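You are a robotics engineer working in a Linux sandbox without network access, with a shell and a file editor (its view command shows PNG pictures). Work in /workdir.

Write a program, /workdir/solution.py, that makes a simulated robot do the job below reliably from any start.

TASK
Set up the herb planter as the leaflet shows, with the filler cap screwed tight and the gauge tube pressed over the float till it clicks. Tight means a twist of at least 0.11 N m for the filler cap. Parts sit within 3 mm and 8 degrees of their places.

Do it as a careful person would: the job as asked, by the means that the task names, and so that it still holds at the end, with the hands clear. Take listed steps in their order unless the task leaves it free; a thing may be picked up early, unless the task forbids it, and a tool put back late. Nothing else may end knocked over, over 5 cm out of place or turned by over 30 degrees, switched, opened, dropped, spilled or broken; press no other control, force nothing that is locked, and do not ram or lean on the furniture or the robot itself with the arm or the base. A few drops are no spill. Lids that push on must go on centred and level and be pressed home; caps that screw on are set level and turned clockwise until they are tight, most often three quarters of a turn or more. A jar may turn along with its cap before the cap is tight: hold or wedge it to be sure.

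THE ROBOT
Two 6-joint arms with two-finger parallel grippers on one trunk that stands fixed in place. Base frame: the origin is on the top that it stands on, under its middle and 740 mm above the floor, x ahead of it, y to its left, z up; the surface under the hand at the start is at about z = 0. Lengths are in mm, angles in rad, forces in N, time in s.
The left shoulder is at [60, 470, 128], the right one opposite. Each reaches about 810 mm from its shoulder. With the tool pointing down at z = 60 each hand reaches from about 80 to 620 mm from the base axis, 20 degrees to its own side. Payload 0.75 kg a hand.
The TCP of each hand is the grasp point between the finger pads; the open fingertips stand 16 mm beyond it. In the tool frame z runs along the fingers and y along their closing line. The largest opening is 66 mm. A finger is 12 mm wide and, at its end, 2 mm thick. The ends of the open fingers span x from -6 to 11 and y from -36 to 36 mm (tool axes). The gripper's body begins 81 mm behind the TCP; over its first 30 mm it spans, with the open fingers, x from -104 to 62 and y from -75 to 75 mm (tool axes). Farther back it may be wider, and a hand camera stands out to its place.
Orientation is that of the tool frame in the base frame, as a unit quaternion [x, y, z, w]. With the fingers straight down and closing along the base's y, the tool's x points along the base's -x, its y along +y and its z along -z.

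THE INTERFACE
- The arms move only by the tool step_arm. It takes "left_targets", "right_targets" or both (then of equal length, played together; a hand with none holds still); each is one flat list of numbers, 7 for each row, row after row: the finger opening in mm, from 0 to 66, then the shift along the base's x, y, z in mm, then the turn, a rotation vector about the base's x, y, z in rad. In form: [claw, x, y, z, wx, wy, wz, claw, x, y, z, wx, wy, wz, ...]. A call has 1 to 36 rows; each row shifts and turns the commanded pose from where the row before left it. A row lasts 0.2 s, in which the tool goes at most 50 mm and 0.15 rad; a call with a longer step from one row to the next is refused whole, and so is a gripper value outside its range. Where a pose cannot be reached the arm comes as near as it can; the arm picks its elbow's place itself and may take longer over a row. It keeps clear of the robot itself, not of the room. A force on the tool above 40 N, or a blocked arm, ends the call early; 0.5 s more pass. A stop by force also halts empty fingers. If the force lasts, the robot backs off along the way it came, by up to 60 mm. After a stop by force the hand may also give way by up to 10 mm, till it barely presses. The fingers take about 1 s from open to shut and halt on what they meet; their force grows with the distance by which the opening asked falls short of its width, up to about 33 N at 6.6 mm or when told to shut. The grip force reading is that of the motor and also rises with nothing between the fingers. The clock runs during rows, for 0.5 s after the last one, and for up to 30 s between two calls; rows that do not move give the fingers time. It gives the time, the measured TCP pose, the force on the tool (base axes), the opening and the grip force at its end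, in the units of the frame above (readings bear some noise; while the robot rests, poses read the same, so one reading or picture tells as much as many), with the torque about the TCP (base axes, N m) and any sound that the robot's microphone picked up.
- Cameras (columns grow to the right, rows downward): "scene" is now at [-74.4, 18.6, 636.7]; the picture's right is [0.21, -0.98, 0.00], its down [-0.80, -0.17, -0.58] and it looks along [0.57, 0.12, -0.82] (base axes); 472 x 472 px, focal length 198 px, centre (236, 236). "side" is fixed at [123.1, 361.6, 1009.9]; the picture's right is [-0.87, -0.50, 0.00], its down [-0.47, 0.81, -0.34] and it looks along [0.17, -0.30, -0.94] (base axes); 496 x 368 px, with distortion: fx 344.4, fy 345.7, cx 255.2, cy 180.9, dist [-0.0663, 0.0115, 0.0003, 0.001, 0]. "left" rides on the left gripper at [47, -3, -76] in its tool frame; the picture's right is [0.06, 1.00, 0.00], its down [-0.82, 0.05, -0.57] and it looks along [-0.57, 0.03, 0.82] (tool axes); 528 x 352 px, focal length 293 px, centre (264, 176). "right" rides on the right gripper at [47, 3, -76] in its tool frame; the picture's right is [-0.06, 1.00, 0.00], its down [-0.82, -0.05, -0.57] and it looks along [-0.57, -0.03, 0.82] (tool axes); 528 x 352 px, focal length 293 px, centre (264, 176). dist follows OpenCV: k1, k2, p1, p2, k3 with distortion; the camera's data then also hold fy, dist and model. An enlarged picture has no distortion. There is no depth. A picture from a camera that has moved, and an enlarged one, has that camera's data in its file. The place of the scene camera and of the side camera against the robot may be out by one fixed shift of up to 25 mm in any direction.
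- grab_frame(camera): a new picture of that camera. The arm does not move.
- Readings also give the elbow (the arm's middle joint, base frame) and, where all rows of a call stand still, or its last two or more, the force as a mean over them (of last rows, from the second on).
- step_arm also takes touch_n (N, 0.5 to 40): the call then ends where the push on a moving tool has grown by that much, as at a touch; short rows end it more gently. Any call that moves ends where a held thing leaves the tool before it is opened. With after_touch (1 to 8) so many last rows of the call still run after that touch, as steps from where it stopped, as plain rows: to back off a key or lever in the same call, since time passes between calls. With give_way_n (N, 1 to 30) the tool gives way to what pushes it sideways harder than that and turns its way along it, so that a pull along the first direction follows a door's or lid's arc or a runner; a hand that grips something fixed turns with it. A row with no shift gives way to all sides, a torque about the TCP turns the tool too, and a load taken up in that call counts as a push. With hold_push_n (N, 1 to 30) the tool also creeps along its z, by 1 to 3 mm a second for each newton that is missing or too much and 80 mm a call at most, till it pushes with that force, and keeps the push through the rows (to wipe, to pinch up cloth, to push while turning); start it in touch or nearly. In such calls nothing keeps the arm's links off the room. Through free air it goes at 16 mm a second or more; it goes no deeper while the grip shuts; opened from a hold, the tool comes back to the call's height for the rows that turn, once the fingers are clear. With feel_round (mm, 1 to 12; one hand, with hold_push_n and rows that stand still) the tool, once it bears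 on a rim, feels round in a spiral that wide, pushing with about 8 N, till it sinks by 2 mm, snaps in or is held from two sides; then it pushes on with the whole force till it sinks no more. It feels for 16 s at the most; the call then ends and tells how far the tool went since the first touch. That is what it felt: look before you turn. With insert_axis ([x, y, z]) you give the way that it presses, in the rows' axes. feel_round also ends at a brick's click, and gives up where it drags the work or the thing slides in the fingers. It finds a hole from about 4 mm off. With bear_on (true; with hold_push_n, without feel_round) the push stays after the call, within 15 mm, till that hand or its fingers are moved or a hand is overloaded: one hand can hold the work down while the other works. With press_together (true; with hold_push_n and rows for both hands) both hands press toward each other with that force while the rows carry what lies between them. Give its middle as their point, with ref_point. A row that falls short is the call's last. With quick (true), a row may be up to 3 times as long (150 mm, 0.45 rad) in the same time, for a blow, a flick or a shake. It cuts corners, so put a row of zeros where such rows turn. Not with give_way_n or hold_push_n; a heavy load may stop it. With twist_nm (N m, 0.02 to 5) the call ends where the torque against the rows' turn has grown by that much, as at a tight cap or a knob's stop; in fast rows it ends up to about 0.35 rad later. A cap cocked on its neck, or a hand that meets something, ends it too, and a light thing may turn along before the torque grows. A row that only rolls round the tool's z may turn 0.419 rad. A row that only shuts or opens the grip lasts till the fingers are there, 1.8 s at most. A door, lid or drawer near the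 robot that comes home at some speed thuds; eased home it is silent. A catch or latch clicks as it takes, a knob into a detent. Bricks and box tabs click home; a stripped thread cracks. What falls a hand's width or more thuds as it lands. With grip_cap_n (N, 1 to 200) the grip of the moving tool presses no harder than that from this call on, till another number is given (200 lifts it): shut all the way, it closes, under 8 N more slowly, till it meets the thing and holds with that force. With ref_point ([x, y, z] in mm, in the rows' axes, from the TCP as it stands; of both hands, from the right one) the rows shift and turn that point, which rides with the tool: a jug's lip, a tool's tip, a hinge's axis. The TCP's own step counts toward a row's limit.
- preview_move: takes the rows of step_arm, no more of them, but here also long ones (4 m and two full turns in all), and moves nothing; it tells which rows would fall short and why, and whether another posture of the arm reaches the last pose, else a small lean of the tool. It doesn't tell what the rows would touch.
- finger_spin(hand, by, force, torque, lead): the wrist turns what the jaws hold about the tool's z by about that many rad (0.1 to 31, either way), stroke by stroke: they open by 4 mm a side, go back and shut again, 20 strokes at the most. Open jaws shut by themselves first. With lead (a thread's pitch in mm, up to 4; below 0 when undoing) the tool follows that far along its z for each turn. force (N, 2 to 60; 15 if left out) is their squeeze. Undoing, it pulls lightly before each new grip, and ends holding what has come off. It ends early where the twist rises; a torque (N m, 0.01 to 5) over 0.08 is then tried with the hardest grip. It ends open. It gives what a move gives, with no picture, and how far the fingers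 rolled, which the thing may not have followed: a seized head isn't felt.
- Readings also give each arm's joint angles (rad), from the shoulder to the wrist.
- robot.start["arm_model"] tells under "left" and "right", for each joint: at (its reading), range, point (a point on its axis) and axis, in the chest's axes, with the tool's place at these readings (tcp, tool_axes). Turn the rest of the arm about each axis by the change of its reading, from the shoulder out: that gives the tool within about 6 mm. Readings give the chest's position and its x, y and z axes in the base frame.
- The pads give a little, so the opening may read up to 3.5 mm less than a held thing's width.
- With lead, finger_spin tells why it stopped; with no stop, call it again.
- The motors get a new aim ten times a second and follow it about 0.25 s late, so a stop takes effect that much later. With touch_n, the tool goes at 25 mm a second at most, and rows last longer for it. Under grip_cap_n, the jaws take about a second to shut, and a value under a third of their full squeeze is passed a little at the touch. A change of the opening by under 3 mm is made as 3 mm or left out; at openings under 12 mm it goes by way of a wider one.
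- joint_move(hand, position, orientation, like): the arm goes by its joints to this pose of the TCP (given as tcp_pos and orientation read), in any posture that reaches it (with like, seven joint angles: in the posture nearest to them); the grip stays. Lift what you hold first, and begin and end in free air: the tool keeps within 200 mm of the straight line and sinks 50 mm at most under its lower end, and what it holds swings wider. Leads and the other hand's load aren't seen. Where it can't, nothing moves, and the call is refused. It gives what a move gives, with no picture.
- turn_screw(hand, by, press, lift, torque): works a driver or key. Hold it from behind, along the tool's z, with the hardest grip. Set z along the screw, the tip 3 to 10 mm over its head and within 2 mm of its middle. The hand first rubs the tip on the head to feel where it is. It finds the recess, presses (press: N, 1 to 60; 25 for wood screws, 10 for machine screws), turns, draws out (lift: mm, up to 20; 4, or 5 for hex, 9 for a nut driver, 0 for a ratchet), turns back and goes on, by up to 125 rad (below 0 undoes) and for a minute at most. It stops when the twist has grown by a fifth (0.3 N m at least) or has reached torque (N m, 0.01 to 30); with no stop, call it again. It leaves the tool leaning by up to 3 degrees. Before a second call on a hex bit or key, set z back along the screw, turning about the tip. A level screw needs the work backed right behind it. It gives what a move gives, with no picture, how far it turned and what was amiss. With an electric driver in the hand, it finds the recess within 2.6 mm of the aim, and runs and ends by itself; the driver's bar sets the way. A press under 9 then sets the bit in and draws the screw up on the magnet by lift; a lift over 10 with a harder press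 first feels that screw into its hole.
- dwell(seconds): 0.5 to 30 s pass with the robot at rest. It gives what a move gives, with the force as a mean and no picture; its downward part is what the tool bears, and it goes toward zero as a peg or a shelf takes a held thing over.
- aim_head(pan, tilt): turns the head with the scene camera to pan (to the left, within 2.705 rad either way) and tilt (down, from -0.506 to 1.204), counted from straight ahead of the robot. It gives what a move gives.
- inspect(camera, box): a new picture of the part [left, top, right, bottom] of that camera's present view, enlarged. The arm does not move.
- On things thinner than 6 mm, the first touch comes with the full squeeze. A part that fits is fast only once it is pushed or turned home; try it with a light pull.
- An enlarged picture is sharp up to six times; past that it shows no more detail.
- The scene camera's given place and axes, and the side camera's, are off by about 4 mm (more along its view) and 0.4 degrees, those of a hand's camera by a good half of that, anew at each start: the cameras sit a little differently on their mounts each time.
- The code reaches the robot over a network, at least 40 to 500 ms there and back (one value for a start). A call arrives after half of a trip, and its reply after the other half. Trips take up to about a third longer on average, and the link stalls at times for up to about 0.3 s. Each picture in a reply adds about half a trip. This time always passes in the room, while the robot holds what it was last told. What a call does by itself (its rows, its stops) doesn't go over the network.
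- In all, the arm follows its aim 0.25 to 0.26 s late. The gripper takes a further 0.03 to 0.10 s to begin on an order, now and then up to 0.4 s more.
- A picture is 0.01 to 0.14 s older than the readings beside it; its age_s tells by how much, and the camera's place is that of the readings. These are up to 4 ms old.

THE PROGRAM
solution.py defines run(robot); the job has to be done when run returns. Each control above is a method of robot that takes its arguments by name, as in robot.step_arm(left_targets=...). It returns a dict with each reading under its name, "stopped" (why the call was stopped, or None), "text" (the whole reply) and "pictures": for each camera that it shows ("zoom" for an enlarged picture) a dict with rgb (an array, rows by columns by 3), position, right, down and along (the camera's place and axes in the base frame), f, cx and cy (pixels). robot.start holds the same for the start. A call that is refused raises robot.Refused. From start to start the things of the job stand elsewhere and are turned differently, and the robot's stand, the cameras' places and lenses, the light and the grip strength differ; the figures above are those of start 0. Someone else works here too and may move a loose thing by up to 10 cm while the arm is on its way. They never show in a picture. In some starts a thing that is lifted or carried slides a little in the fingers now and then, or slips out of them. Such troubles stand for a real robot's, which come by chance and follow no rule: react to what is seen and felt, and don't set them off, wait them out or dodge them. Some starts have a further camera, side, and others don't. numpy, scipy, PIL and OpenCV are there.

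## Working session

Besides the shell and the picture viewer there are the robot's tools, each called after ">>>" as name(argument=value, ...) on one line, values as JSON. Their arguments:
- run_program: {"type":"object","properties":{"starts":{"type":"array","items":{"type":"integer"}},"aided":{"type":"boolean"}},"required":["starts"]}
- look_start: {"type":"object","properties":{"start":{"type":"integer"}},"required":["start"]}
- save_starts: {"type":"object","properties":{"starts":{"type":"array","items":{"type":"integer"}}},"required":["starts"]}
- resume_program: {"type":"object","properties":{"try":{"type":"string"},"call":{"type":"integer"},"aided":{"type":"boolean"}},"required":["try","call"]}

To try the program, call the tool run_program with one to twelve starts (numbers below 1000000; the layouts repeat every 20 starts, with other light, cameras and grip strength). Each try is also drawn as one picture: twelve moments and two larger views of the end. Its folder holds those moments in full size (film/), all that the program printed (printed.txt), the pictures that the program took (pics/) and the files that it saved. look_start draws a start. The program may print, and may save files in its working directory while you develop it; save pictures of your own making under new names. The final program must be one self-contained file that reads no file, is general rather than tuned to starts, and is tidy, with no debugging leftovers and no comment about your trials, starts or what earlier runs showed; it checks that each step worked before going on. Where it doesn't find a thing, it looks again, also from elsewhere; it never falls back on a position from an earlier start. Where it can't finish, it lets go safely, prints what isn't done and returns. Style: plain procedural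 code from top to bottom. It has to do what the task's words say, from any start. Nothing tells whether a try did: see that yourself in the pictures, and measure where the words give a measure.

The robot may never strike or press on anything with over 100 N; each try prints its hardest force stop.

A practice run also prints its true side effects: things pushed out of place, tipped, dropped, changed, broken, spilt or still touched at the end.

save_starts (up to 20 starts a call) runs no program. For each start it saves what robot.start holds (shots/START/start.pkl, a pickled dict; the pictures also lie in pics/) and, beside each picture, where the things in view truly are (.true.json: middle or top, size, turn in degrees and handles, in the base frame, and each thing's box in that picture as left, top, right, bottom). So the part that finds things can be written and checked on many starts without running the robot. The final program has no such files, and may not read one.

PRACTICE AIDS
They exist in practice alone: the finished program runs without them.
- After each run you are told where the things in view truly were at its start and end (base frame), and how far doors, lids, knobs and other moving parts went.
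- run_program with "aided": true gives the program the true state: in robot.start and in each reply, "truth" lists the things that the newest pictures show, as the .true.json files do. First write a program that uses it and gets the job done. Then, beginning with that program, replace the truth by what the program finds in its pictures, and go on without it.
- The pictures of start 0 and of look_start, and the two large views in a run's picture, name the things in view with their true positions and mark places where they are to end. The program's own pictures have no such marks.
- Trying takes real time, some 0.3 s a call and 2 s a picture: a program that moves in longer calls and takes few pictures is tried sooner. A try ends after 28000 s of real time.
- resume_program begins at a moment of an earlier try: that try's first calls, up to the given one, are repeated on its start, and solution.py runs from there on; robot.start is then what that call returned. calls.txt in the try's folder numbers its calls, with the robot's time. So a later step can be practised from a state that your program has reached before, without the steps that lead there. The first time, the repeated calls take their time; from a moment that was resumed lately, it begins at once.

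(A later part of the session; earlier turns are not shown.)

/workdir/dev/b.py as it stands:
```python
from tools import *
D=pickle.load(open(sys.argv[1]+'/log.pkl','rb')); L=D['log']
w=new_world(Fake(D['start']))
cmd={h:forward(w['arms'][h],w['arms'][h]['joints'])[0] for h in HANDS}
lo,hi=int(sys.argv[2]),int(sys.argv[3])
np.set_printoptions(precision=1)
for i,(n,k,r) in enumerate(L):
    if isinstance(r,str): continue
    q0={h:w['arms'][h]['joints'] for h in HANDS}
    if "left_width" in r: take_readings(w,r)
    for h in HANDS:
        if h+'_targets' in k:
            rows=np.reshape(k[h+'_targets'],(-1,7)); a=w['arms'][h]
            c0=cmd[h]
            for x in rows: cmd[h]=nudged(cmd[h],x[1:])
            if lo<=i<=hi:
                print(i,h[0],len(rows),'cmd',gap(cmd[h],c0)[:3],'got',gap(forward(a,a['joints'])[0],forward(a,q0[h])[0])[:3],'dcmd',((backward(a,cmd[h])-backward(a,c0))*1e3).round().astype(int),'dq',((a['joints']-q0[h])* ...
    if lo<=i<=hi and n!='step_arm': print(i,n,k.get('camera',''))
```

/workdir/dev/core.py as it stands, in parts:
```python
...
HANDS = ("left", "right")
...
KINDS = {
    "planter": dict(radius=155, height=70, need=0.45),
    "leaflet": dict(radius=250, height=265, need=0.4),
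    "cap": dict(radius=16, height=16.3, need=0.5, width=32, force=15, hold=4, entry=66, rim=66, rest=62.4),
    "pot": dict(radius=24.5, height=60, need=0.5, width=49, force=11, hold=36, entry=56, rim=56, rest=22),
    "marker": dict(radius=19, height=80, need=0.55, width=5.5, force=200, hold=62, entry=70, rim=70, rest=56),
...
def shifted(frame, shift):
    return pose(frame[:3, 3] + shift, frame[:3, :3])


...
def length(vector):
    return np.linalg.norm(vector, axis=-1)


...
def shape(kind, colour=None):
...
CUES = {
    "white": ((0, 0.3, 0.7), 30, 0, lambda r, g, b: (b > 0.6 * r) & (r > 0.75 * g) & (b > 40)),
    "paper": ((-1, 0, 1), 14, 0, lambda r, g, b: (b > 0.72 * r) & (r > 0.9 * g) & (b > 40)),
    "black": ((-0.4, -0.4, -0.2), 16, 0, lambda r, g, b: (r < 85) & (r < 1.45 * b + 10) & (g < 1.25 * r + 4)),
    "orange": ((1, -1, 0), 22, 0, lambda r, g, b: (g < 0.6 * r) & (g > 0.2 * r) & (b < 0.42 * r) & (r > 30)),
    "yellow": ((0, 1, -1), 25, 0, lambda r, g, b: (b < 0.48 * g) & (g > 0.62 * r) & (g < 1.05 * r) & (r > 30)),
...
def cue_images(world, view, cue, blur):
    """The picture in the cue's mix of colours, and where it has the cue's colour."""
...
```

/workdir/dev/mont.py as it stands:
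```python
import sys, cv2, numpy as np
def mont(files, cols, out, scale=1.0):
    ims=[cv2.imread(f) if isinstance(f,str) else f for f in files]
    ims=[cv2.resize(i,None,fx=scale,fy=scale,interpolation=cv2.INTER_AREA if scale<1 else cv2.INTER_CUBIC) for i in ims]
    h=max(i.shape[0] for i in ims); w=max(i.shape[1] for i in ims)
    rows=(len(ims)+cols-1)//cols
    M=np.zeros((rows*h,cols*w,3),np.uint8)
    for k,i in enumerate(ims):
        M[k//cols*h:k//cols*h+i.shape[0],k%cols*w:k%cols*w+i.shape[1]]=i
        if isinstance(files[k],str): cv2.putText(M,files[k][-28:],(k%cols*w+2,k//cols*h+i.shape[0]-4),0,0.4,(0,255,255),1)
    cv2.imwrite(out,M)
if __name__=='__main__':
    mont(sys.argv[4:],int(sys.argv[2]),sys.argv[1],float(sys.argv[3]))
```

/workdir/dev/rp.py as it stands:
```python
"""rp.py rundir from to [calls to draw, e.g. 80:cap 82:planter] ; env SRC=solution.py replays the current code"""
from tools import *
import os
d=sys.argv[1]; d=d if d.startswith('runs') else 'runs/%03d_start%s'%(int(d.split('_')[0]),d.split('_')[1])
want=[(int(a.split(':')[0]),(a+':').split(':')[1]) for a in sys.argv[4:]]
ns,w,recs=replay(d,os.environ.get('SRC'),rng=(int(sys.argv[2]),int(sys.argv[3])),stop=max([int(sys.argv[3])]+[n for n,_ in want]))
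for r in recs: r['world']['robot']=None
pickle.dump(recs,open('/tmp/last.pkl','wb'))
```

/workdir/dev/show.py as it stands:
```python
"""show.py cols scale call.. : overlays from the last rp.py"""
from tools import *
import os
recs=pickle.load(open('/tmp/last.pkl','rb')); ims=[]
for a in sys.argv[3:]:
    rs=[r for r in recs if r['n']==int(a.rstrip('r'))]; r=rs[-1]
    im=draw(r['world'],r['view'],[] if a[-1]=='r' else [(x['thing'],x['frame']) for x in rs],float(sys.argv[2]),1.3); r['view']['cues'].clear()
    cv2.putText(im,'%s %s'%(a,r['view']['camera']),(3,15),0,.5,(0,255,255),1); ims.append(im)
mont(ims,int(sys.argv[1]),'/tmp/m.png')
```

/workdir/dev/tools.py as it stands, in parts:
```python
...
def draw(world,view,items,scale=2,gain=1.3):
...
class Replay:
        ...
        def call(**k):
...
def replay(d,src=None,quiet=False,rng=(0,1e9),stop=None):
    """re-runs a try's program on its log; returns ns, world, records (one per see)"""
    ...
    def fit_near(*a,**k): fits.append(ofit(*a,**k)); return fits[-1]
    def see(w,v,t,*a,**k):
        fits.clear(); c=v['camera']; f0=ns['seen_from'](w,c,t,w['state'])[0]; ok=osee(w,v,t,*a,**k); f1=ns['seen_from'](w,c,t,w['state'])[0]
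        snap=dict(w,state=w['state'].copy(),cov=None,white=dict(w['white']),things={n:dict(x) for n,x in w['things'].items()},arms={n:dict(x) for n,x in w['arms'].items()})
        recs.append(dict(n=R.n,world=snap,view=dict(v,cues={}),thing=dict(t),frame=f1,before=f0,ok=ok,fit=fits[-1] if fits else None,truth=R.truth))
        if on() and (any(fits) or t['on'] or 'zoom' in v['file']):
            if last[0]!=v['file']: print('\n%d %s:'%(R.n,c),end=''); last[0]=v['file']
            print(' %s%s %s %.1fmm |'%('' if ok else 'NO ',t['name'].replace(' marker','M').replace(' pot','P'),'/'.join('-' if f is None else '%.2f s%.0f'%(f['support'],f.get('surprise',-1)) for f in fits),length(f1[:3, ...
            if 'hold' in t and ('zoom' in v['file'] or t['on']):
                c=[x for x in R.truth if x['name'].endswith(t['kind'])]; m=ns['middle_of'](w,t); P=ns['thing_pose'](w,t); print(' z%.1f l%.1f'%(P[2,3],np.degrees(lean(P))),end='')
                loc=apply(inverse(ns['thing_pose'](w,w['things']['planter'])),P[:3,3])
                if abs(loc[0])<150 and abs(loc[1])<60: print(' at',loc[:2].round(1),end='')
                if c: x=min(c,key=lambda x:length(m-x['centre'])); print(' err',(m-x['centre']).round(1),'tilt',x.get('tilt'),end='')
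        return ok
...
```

```bash
cd /workdir
cat > dev/msg.py <<'E'
import sys,pickle,re
for d in sys.argv[1:]:
  L=pickle.load(open('/workdir/runs/%03d_start%s/log.pkl'%(int(d.split('_')[0]),d.split('_')[1]),'rb'))['log']; t0=0; print('==',d)
  for i,(n,k,r) in enumerate(L):
    if isinstance(r,str): print(i+1,n,'REFUSED',r[:200]); continue
    if n in('inspect','grab_frame'): continue
    ls=[l.replace('; the commanded pose is now the measured one','').replace('tool went since the first touch','went')[:170] for l in r['text'].split('\n') if not re.match(r'(left|right)_(tcp|orie|wrist|mean|moment|width|grip|joint|elbow)|time_s|chest|head pan|(left|right) joints allow|strokes: 1$|fingers rolled: 1.[45]',l)]
    h=k.get('hand') or ('left' if 'left_targets' in k else 'right')
    if ls or 'hold_push_n' in k: print(i+1,n[:4],{a[:9]:b for a,b in k.items() if a in('hold_push_n','feel_round','torque')},'%.0fs'%(r['time_s']-t0),r[h+'_wrist_force'],ls)
    t0=r['time_s']
E
python3 dev/msg.py 13_3 13_18; python3 dev/rp.py 13_14 44 62 | cut -c1-200
```

```text
== 13_3
62 step {'hold_push': 4, 'feel_roun': 5} 10s [-1.6, -1.6, 2.8] ['the right went: [-1.8, -2.1, -4.2]', 'stopped in row 2 (right hand): it sank and bears again, or is held from two sides']
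66 fing {'torque': 0.17} 7s [-0.9, -3.1, -0.5] ['strokes: 2']
70 fing {'torque': 0.17} 8s [2.1, 2.7, 0.2] ['strokes: 2']
73 fing {'torque': 0.17} 8s [-1.0, -2.3, -1.0] ['strokes: 2']
76 fing {'torque': 0.17} 8s [1.6, 4.1, 0.7] ['strokes: 2']
81 fing {'torque': 0.17} 8s [0.5, 0.7, -0.1] ['strokes: 2']
87 fing {'torque': 0.17} 8s [-0.7, -0.4, -0.5] ['strokes: 2']
93 fing {'torque': 0.17} 8s [-0.2, -1.6, -1.3] ['strokes: 2']
97 fing {'torque': 0.17} 8s [1.2, 2.7, -1.1] ['strokes: 2']
103 fing {'torque': 0.17} 14s [0.2, 0.3, 0.2] ['fingers rolled: 0.401', 'strokes: 2', 'stopped: the twist at the wrist rose to the torque asked for']
150 step {} 3s [-0.1, 0.2, 0.3] ['stopped in row 5 (left hand): the held thing left the tool']
256 step {'hold_push': 4, 'feel_roun': 5} 18s [2.2, 0.2, 0.5] ['the left went: [-5.9, 3.2, -0.6]']
384 step {'hold_push': 4, 'feel_roun': 5} 5s [-0.8, 1.8, 5.7] ['the left went: [-1.3, 2.7, -8.6]', 'stopped in row 2 (left hand): it sank and bears again, or is held from two sides']
662 step {'hold_push': 4, 'feel_roun': 5} 4s [0.0, -0.6, 0.2] ['the left went: [-0.7, 0.8, -9.2]', 'stopped in row 2 (left hand): it sank and bears again, or is held from two sides']
748 step {'hold_push': 4, 'feel_roun': 5} 4s [-0.5, -0.1, 5.9] ['the right went: [0.1, -0.1, -11.8]', 'stopped in row 2 (right hand): it sank and bears again, or is held from two sides']
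786 step {'hold_push': 4, 'feel_roun': 5} 18s [-0.8, 1.4, 4.5] ['the right went: [-0.6, -1.2, -2.8]']
790 step {'hold_push': 12} 3s [-1.4, 0.5, 12.6] []
791 step {'hold_push': 20} 3s [-4.7, -3.8, 19.6] ['heard: snap']
792 step {'hold_push': 30} 3s [-5.9, -7.4, 26.0] []
793 step {'hold_push': 1} 3s [2.6, 4.5, 2.2] []
== 13_18
62 fing {'torque': 0.17} 7s [1.9, 1.6, 0.4] ['strokes: 2']
67 fing {'torque': 0.17} 8s [0.6, -0.4, 0.1] ['strokes: 2']
72 fing {'torque': 0.17} 8s [1.0, 1.4, -1.0] ['strokes: 2']
78 fing {'torque': 0.17} 8s [0.6, 1.2, 0.6] ['strokes: 2']
83 fing {'torque': 0.17} 8s [-0.4, 0.1, -1.4] ['strokes: 2']
86 fing {'torque': 0.17} 8s [-0.7, 0.8, -0.8] ['strokes: 2']
90 fing {'torque': 0.17} 8s [0.1, 0.7, 0.0] ['strokes: 2']
96 fing {'torque': 0.17} 8s [-0.3, -0.6, 0.8] ['strokes: 2']
101 fing {'torque': 0.17} 15s [0.2, 0.1, -0.3] ['fingers rolled: 0.314', 'strokes: 2', 'stopped: the twist at the wrist rose to the torque asked for']
221 step {'hold_push': 4, 'feel_roun': 5} 7s [1.5, -1.1, 2.9] ['the left went: [-2.2, 0.3, -13.2]', 'stopped in row 2 (left hand): it sank and bears again, or is held from two sides']
392 step {'hold_push': 4, 'feel_roun': 5} 5s [0.2, 0.1, 0.4] ['the right went: [2.2, -0.1, -9.8]', 'stopped in row 2 (right hand): it sank and bears again, or is held from two sides']

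49 right: NO cap 0.39 s-1 0.0mm | z2.4 l0.1 err [ 6.8 -2.6 -2.4] tilt 0
49>> cap: it is not where it was; trying again
56 right: NO cap 0.35 s-1 0.0mm | z2.4 l0.1 err [ 6.8 -2.5 -2.4] tilt 0
56>> cap: it is not where it was; trying again
END diverged at 62 inspect of 62

skips 0
```

```bash
cd /workdir && cat > dev/tr.py <<'E'
"""tr.py RUN_START name from to [minchange]: truth track"""
import sys,pickle,numpy as np
d=sys.argv[1]; L=pickle.load(open('/workdir/runs/%03d_start%s/log.pkl'%(int(d.split('_')[0]),d.split('_')[1]),'rb'))['log']; seen=[]; m=float(sys.argv[5]) if len(sys.argv)>5 else 1.5
for i,(n,k,r) in enumerate(L):
    if int(sys.argv[3])<=i+1<=int(sys.argv[4]) and not isinstance(r,str):
        for t in r.get('truth') or []:
            if sys.argv[2] in t['name']:
                v=np.array([*t['centre'],t['yaw'],t['tilt']])
                if all(np.abs(v-s).max()>m for s in (seen if 'cloche' in t['name'] else seen[-1:])): print('%d%s'%(i+1,n[0]),v.astype(int).tolist(),end='; '); seen.append(v)
print()
E
python3 dev/tr.py 13_3 "herb planter" 0 900; python3 dev/tr.py 13_18 "herb planter" 0 900; python3 dev/tr.py 13_3 "parsley pot" 140 160;  python3 dev/rp.py 13_14 35 49 | cut -c1-200; python3 dev/show.py 3 1 41 45 49
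```

```text
1s [387, 110, 35, -98, 0]; 70f [385, 109, 35, -99, 0]; 76f [382, 109, 35, -100, 0]; 87f [380, 110, 35, -101, 0]; 97f [378, 110, 35, -101, 0]; 
1s [332, -4, 35, -97, 0]; 72f [330, -2, 35, -98, 0]; 83f [327, -1, 35, -99, 0]; 86f [325, 0, 35, -100, 0]; 101f [323, 1, 35, -101, 0]; 
140i [283, 351, 35, -92, 0]; 

35 right: right 0.97 s4 0.1mm | float 0.69 s4 0.7mm | tube 0.30 s4 0.6mm | cloche 1 0.70 s9 0.8mm | cloche 2 0.64 s3 0.3mm | cloche 3 0.62 s2 0.1mm |
37 right: right 0.97 s2 0.0mm | cap 0.76 s4 1.5mm | NO float 0.45 s-1 0.0mm | NO tube 0.21 s-1 0.0mm | cloche 2 0.47 s3 0.4mm |
39 right: planter 0.75 s24 2.1mm | right 0.86 s1 0.0mm | cloche 1 0.89 s8 0.9mm | cloche 2 0.93 s4 0.2mm | cloche 3 0.87 s2 0.1mm |
42 right: NO cap 0.34 s-1 0.0mm | z5.0 l0.1 err [ 5.3 -1.3  0.2] tilt 0
42>> cap: it is not where it was; trying again
49 right: NO cap 0.39 s-1 0.0mm | z2.4 l0.1 err [ 6.8 -2.6 -2.4] tilt 0
49>> cap: it is not where it was; trying again
END diverged at 49 step_arm of 49

skips 0Traceback (most recent call last):
  File "/workdir/dev/show.py", line 6, in <module>
    rs=[r for r in recs if r['n']==int(a.rstrip('r'))]; r=rs[-1]
                                                          ~~^^^^
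IndexError: list index out of range
```

```bash
cd /workdir && python3 dev/show.py 3 1.1 42 42r 49 && cp /tmp/m.png /tmp/m1.png; time python3 dev/rp.py 13_18 330 470 | grep -E "NO|>>" | cut -c1-200
```

```text
348 left: planter 0.94 s1 0.3mm | NO cloche 1 0.38 s-1 0.0mm | z98.8 l0.5 at [-105.1  -18.4] err [ 0.9 -0.6  0.8] tilt 0
379 scene: planter 0.93 s1 0.1mm | NO cloche 2 0.34 s-1 0.0mm | z91.9 l0.2 at [-36.3 -15.8] err [ 1.  -1.  -0.1] tilt 0
389 left: planter 0.96 s0 0.2mm | NO cloche 2 0.35 s-1 0.0mm | z67.9 l1.1 at [-38.2 -15.9] err [ 1.9  0.4 -0.1] tilt 1
393 left: planter 0.95 s1 0.4mm | NO cloche 2 0.41 s-1 0.0mm | z57.8 l2.1 at [-41.8 -13.1] err [ 2.2  2.  -0.2] tilt 5
394 right: planter 0.90 s1 0.3mm | NO cloche 2 - 0.0mm | z58.0 l2.1 at [-42.1 -13.1] err [ 2.3  2.1 -0.1] tilt 5
395 right: NO cloche 2 0.00 s-1 0.0mm | z58.0 l2.1 at [-42.1 -13.1] err [ 2.3  2.1 -0.1] tilt 5
395>> cloche 2: it has shifted in the fingers; trying again
399 scene: NO cloche 2 0.59 s-1 0.0mm | z13.3 l0.1 err [ 2.9  2.4 -0.7] tilt 7
412 scene: NO cloche 2 0.41 s-1 0.0mm | z-0.4 l0.2 err [ 1.4 -0.2 -0.4] tilt 0
432 left: planter 0.92 s1 0.1mm | NO cloche 2 0.31 s-1 0.0mm | z93.7 l0.7 at [-34.3 -15.2] err [ 1.2 -0.4  0.7] tilt 0
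440 left: planter 0.93 s1 0.1mm | NO cloche 2 0.37 s-1 0.0mm | z82.5 l0.1 at [-34.8 -15.2] err [ 1.3 -0.5  0.5] tilt 0
441 left: NO cloche 2 0.40 s-1 0.0mm | z82.5 l0.1 at [-34.8 -15.2] err [ 1.3 -0.5  0.5] tilt 0
441>> cloche 2: it has shifted in the fingers; trying again
445 scene: NO cloche 2 0.52 s-1 0.0mm | z16.4 l0.3 err [ 1.1 -1.7  0.4] tilt 0
447 left: NO cloche 2 0.41 s-1 0.0mm | z14.3 l0.2 err [ 0.3  1.6 -1.7] tilt 0
449 left: NO cloche 2 0.33 s-1 0.0mm | z7.3 l0.3 err [ 0.9  1.6 -0.7] tilt 1
450 left: NO cloche 2 0.38 s-1 0.0mm | z7.3 l0.3 err [ 0.9  1.6 -0.7] tilt 1
469 scene: planter 0.95 s2 0.1mm | NO cloche 2 0.37 s-1 0.0mm | z94.7 l0.3 at [-34.5 -15.6] err [ 1.8 -1.  -0.3] tilt 0
real	0m46.581s
user	0m44.104s
sys	0m1.292s
```

View /tmp/m1.png

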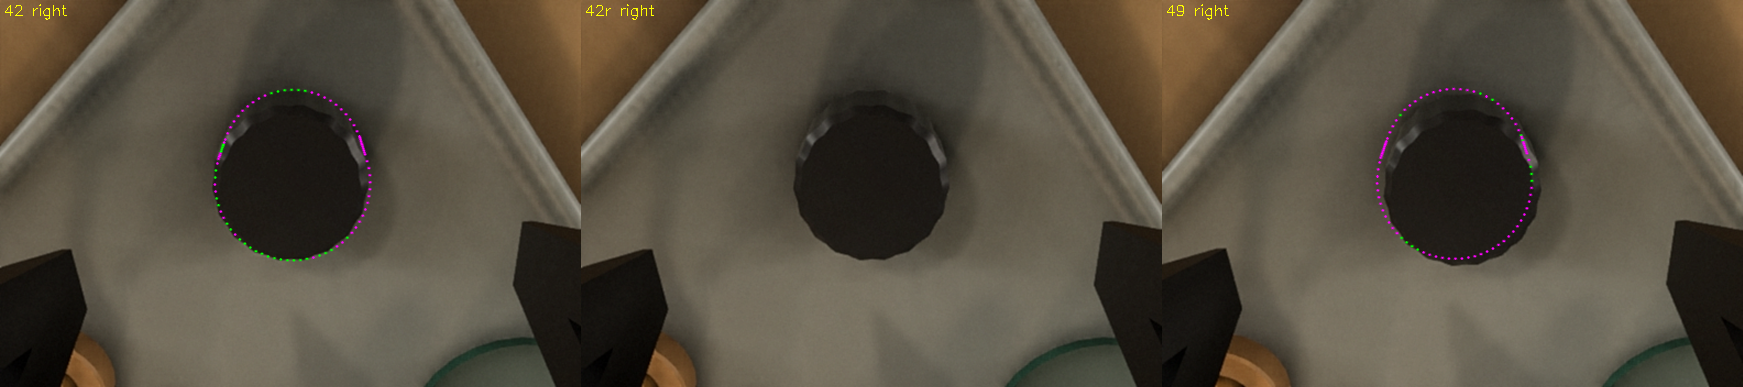

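```bash
cd /workdir && python3 dev/show.py 3 1.15 348 389 390 394 441 449 && cp /tmp/m.png /tmp/m1.png;  python3 dev/b.py runs/013_start18 380 392 | cut -c1-200; python3 dev/tr.py 13_18 cloche 378 395 0.5
```

```text
380 inspect right
381 r 4 cmd [-0.6 -1.2 -4.3] got [-0.7 -1.5 -4.6] dcmd [  0  -7  27   0 -19   6] dq [  0  -7  28   0 -20   0] lag [ 11 -11 -74 -20  40 -14] F [2 5 0] 
382 inspect right
383 r 4 cmd [  2.4  -0.2 -18.1] got [-0.6 -1.1 -7.8] dcmd [ -4  22  19   0 -16   0] dq [  1   0  25  -2 -19   9] lag [  6  11 -80 -18  43 -22] F [1 2 1] 
384 r 4 cmd [0.9 1.4 5.1] got [-0.6  0.6  3. ] dcmd [ -1   2 -19   2  10  -8] dq [ 0  0 -9  4  8 -9] lag [  5  14 -91 -20  45 -21] F [ 0 -2 -1] 
385 r 4 cmd [1.3 1.3 0.4] got [1.3 0.8 0.4] dcmd [-1  1 -1  0 -8  0] dq [-2  0  0  1 -7 -2] lag [  6  15 -92 -21  44 -19] F [-1 -1 -1] 
386 inspect right
387 r 9 cmd [ -1.   -2.1 -24.7] got [  0.6   1.4 -15.3] dcmd [  0   2  76   0 -63   1] dq [  0   0  53   0 -66  -2] lag [  5  16 -69 -22  47 -15] F [1 3 4] 
388 inspect left
389 inspect right
390 r 3 cmd [ 0.3  2.4 13.7] got [0.5 0.7 0.1] dcmd [  2 -17 -10  -2  -5  -1] dq [ 0  0  0  0 -5 -1] lag [  8  -1 -79 -23  47 -16] F [2 4 0] 
391 r 2 cmd [0. 0. 0.] got [  2.6   1.1 -10.5] dcmd [0 0 0 0 0 0] dq [ -5 -10  58   6 -80  -7] lag [  12    9 -137  -30  127   -9] F [0 0 0] stopped in row 2 (right hand): it sank and bears again, or 
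392 inspect left
378s [327, 107, 88, -31, 0]; 378s [315, 40, 124, -63, 0]; 378s [245, -265, 37, -97, 0]; 382s [314, 38, 119, -63, 0]; 384s [313, 37, 112, -64, 0]; 385s [312, 37, 115, -63, 0]; 386s [314, 39, 115, -63, 0]; 388s [314, 40, 100, -63, 1]; 391s [315, 41, 100, -63, 0]; 392s [317, 41, 90, -63, 5]; 
```

View /tmp/m1.png

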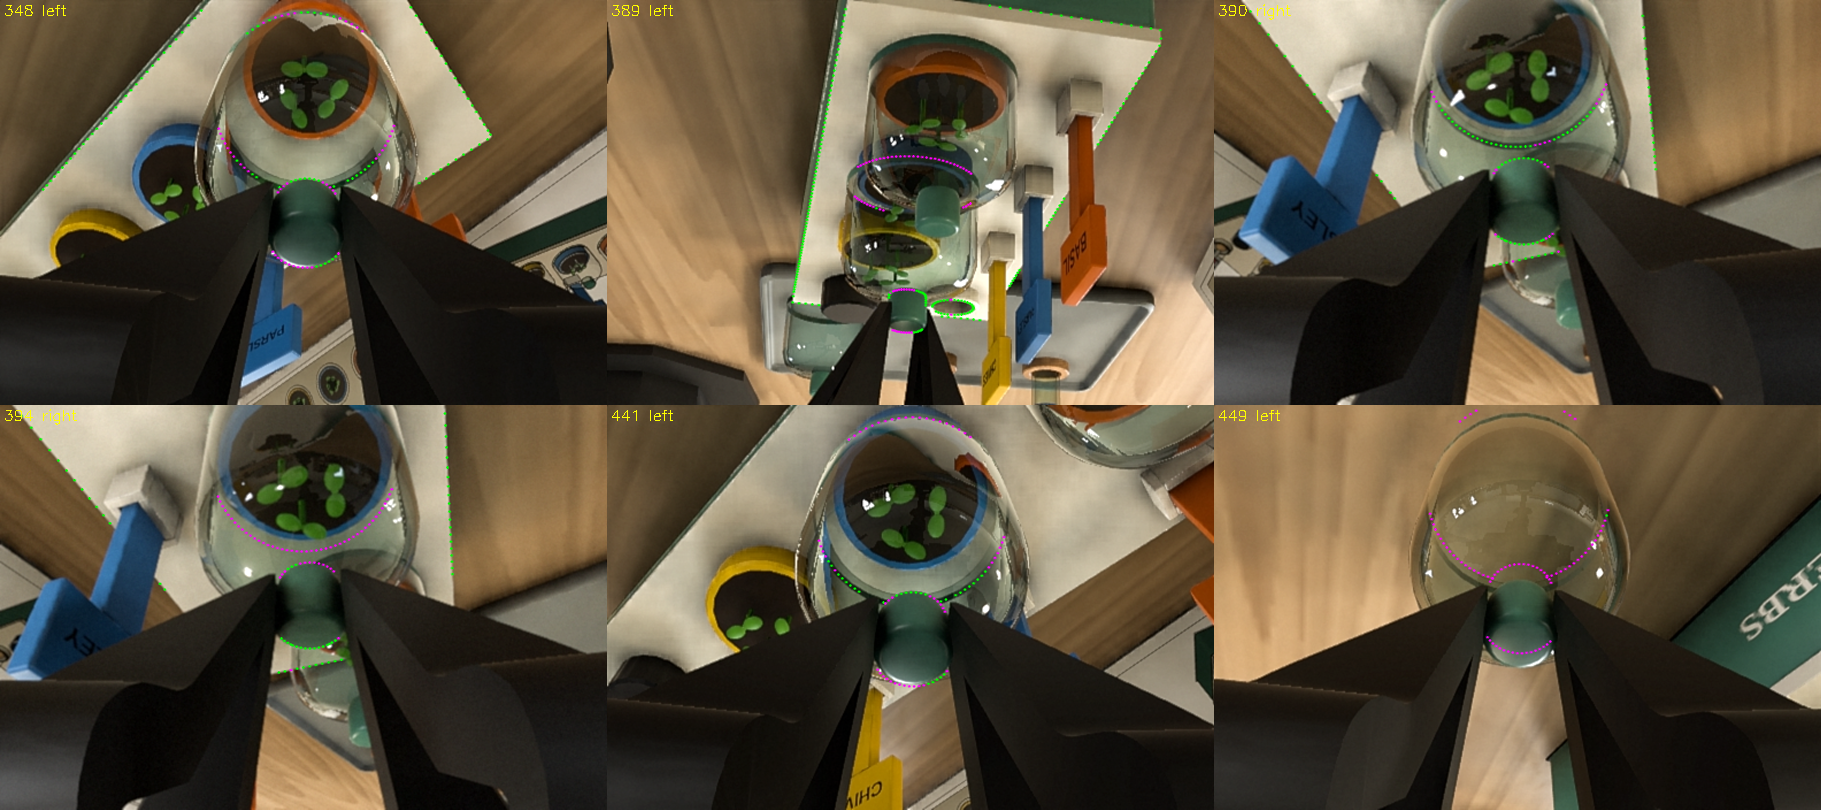

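```bash
cd /workdir && python3 - <<'E'
p='dev/tools.py'; s=open(p).read()
s=s.replace("fits.clear(); c=v['camera']; f0=","fits.clear(); c=v['camera']; pre=dict(state=w['state'].copy(),cov=w['cov'].copy() if 'hold' in t else None,slack=(a+(k.get('slack',0),))[0]); f0=").replace("truth=R.truth))","truth=R.truth,pre=pre))")
s+='''
def rundir(d): return d if d.startswith('runs') else '/workdir/runs/%03d_start%s'%(int(d.split('_')[0]),d.split('_')[1])
def load_ds(names,kinds=None):
    out=[]
    for n in names:
        for r in pickle.load(open(f'/workdir/ds/{n}.pkl','rb')):
            if kinds and r['thing']['kind'] not in kinds: continue
            r['run']=n; out.append(r)
    return out
_sh={}
def fresh(r):
    """world, view, thing of a record, with the current shapes"""
    w=dict(r['world'],state=r['pre']['state'].copy(),cov=r['pre']['cov'].copy()); w['things']={}
    for n,t in r['world']['things'].items():
        if n not in _sh: _sh[n]=shape(t['kind'],n.split()[0])
        w['things'][n]=dict(t,**KINDS[t['kind']],pieces=_sh[n])
    v=dict(r['view'],cues={},rgb=cv2.imread(r['view']['file'])[:,:,::-1].copy())
    return w,v,w['things'][r['thing']['name']]
'''
open(p,'w').write(s)
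E
mkdir -p ds; cat > dev/ds.py <<'E'
"""ds.py RUN_START..: saves the part looks of a try as a test set"""
from tools import *
for n in sys.argv[1:]:
    ns,w,recs=replay(rundir(n),quiet=True); out=[]
    for r in recs:
        if 'hold' in r['thing'] and ('zoom' in r['view']['file'] or r['thing']['on'] or r['pre']['slack']):
            r['world'].update(robot=None,reply=None,lens={c:{k:v for k,v in p.items() if k!='rgb'} for c,p in r['world']['lens'].items()}); r['view'].pop('rgb'); out.append(r)
    pickle.dump(out,open(f'ds/{n}.pkl','wb')); print(n,len(out))
E
cat > dev/ev.py <<'E'
"""ev.py kinds(comma) [runs..]: supports of true and false placements"""
from tools import *
from multiprocessing import Pool
kinds=None if sys.argv[1]=='all' else sys.argv[1].split(',')
R=load_ds(sys.argv[2:] or [os.path.basename(f)[:-4] for f in sorted(glob.glob('ds/*.pkl'))],kinds)
def one(i):
    r=R[i]; w,v,t=fresh(r); c=v['camera']; rng=np.random.default_rng(i)
    f=fit_near(w,v,t,r['pre']['slack']); d=length(r['before'][:3,3]); neg=[]
    key=(t['kind'],'held' if t['on'] in HANDS else t['on'] or 'table','scene' if c=='scene' else 'near' if d<260 else 'far')
    if t['on'] not in HANDS:
        for k in range(2):
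            a=rng.uniform(0,7); t2=dict(t,pose=shifted(t['pose'],(t['radius']+25)*np.array([np.cos(a),np.sin(a),0]))); g=fit_near(w,v,t2,r['pre']['slack'])
            neg.append(g['support'] if g and g['count']>18 and length(g['frame'][:3,3]-r['frame'][:3,3])>10 else 0)
    return key,(f['support'] if f and f['count']>18 else 0),max(neg+[0]),r['run']+':%d'%r['n']
if __name__=='__main__':
    G={}
    for k,*x in Pool(2).map(one,range(len(R))): G.setdefault(k,[]).append(x)
    for k in sorted(G):
        s=sorted(G[k]); p=np.array([x[0] for x in s]); n=sorted(s,key=lambda x:-x[1]); need=KINDS[k[0]]['need']
        print(*k,len(s),'fail %d'%(p<=need).sum(),'q10 %.2f med %.2f'%tuple(np.percentile(p,[10,50])),' '.join('%s=%.2f'%(x[2],x[0]) for x in s[:3] if x[0]<need+.05),'| neg',' '.join('%s=%.2f'%(x[2],x[1]) for x in n[:2] if x[1]>need-.12))
E
(python3 dev/ds.py 13_3 & python3 dev/ds.py 13_18 13_14; wait); time python3 dev/ev.py all
```

```text
13_3 299
13_18 204
13_14 6
cap held far 5 fail 1 q10 0.51 med 0.72 13_3:54=0.41 | neg 
cap held near 9 fail 0 q10 0.69 med 0.77  | neg 
cap held scene 2 fail 2 q10 0.00 med 0.00 13_18:53=0.00 13_3:53=0.00 | neg 
cap planter far 2 fail 0 q10 0.56 med 0.67 13_18:108=0.54 | neg 
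cap planter near 2 fail 0 q10 0.70 med 0.80  | neg 
cap planter scene 2 fail 2 q10 0.00 med 0.00 13_18:109=0.00 13_3:111=0.00 | neg 
cap table near 12 fail 6 q10 0.35 med 0.46 13_14:42=0.34 13_14:56=0.35 13_14:70=0.35 | neg 
cloche held far 45 fail 4 q10 0.45 med 0.73 13_3:611=0.00 13_3:663=0.00 13_18:389=0.35 | neg 
cloche held near 113 fail 39 q10 0.33 med 0.47 13_18:394=0.00 13_18:395=0.00 13_3:613=0.00 | neg 
cloche held scene 25 fail 10 q10 0.00 med 0.54 13_18:305=0.00 13_18:379=0.00 13_18:399=0.00 | neg 
cloche planter far 7 fail 0 q10 0.68 med 0.72  | neg 13_3:720=0.58
cloche planter near 16 fail 0 q10 0.54 med 0.61  | neg 
cloche planter scene 7 fail 0 q10 0.69 med 0.80  | neg 
cloche table near 61 fail 3 q10 0.44 med 0.51 13_18:327=0.39 13_3:488=0.41 13_18:532=0.42 | neg 
cloche table scene 7 fail 7 q10 0.00 med 0.00 13_18:318=0.00 13_18:412=0.00 13_3:354=0.00 | neg 
float held far 3 fail 0 q10 0.58 med 0.59  | neg 
float held near 5 fail 1 q10 0.21 med 0.66 13_3:750=0.00 13_3:746=0.52 | neg 
float held scene 1 fail 0 q10 0.91 med 0.91  | neg 
float planter far 1 fail 0 q10 0.88 med 0.88  | neg 
float planter near 1 fail 0 q10 0.95 med 0.95  | neg 
float planter scene 1 fail 1 q10 0.00 med 0.00 13_3:757=0.00 | neg 
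float table near 3 fail 0 q10 0.66 med 0.88  | neg 
marker held far 14 fail 0 q10 0.80 med 0.90  | neg 
marker held near 26 fail 0 q10 0.72 med 0.80  | neg 
marker held scene 6 fail 0 q10 0.94 med 0.97  | neg 
marker planter far 6 fail 0 q10 0.85 med 0.95  | neg 
marker planter near 6 fail 0 q10 0.87 med 0.91  | neg 
marker planter scene 6 fail 0 q10 0.95 med 0.97  | neg 
marker table near 18 fail 0 q10 0.78 med 0.91  | neg 13_3:268=0.60
pot held far 12 fail 0 q10 0.62 med 0.69  | neg 
pot held near 24 fail 0 q10 0.71 med 0.78  | neg 
pot held scene 6 fail 2 q10 0.00 med 0.90 13_18:154=0.00 13_18:183=0.00 | neg 
pot planter far 6 fail 0 q10 0.71 med 0.75  | neg 
pot planter near 6 fail 0 q10 0.92 med 0.94  | neg 
pot planter scene 6 fail 1 q10 0.40 med 0.84 13_18:199=0.00 | neg 
pot table near 21 fail 0 q10 0.84 med 0.92  | neg 
tube held far 3 fail 0 q10 0.54 med 0.73  | neg 
tube held near 6 fail 0 q10 0.65 med 0.68  | neg 
tube held scene 1 fail 1 q10 0.00 med 0.00 13_3:773=0.00 | neg 
tube planter far 1 fail 0 q10 0.78 med 0.78  | neg 
tube planter near 1 fail 0 q10 0.83 med 0.83  | neg 13_3:798=0.23
tube planter scene 1 fail 1 q10 0.00 med 0.00 13_3:800=0.00 | neg 
tube table near 3 fail 0 q10 0.78 med 0.79  | neg 
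real	0m15.725s
user	0m27.984s
sys	0m1.134s
```

```bash
cd /workdir && cat > dev/sh.py <<'E'
"""sh.py cols scale RUN:call[r|c<cue>].. : fit overlays from the test set with the current code (cropped to the middle)"""
from tools import *
ims=[]; C={}
for a in sys.argv[3:]:
    run,n,mode=re.match(r'(.*):(\d+)(.*)',a).groups(); C[run]=C.get(run) or load_ds([run]); r=[r for r in C[run] if r['n']==int(n)][-1]; w,v,t=fresh(r)
    f=fit_near(w,v,t,r['pre']['slack'])
    if mode[:1]=='c':
        im,ok=cue_images(w,v,mode[1:],0); g=np.clip(128+(im-np.median(im))*25/CUES[mode[1:]][1],0,255); v['rgb']=np.dstack([g*(1-.25*ok),g,g*(1-.25*ok)])/1.3
    im=draw(w,v,[] if mode else [(t,f['frame'] if f else r['before'])],float(sys.argv[2]),1.3)
    cv2.putText(im,'%s %s %s'%(a,v['camera'],f and '%.2f/%d'%(f['support'],f['count'])),(3,15),0,.5,(0,255,255),1); ims.append(im)
mont(ims,int(sys.argv[1]),'/tmp/m.png')
E
python3 dev/sh.py 4 0.9 13_18:327 13_18:327r 13_18:327cgreen 13_18:327cband 13_3:488 13_3:488r 13_3:488cgreen 13_3:488cband 13_18:318 13_3:354r 13_3:613 13_3:750
```

```text
(no output)
```

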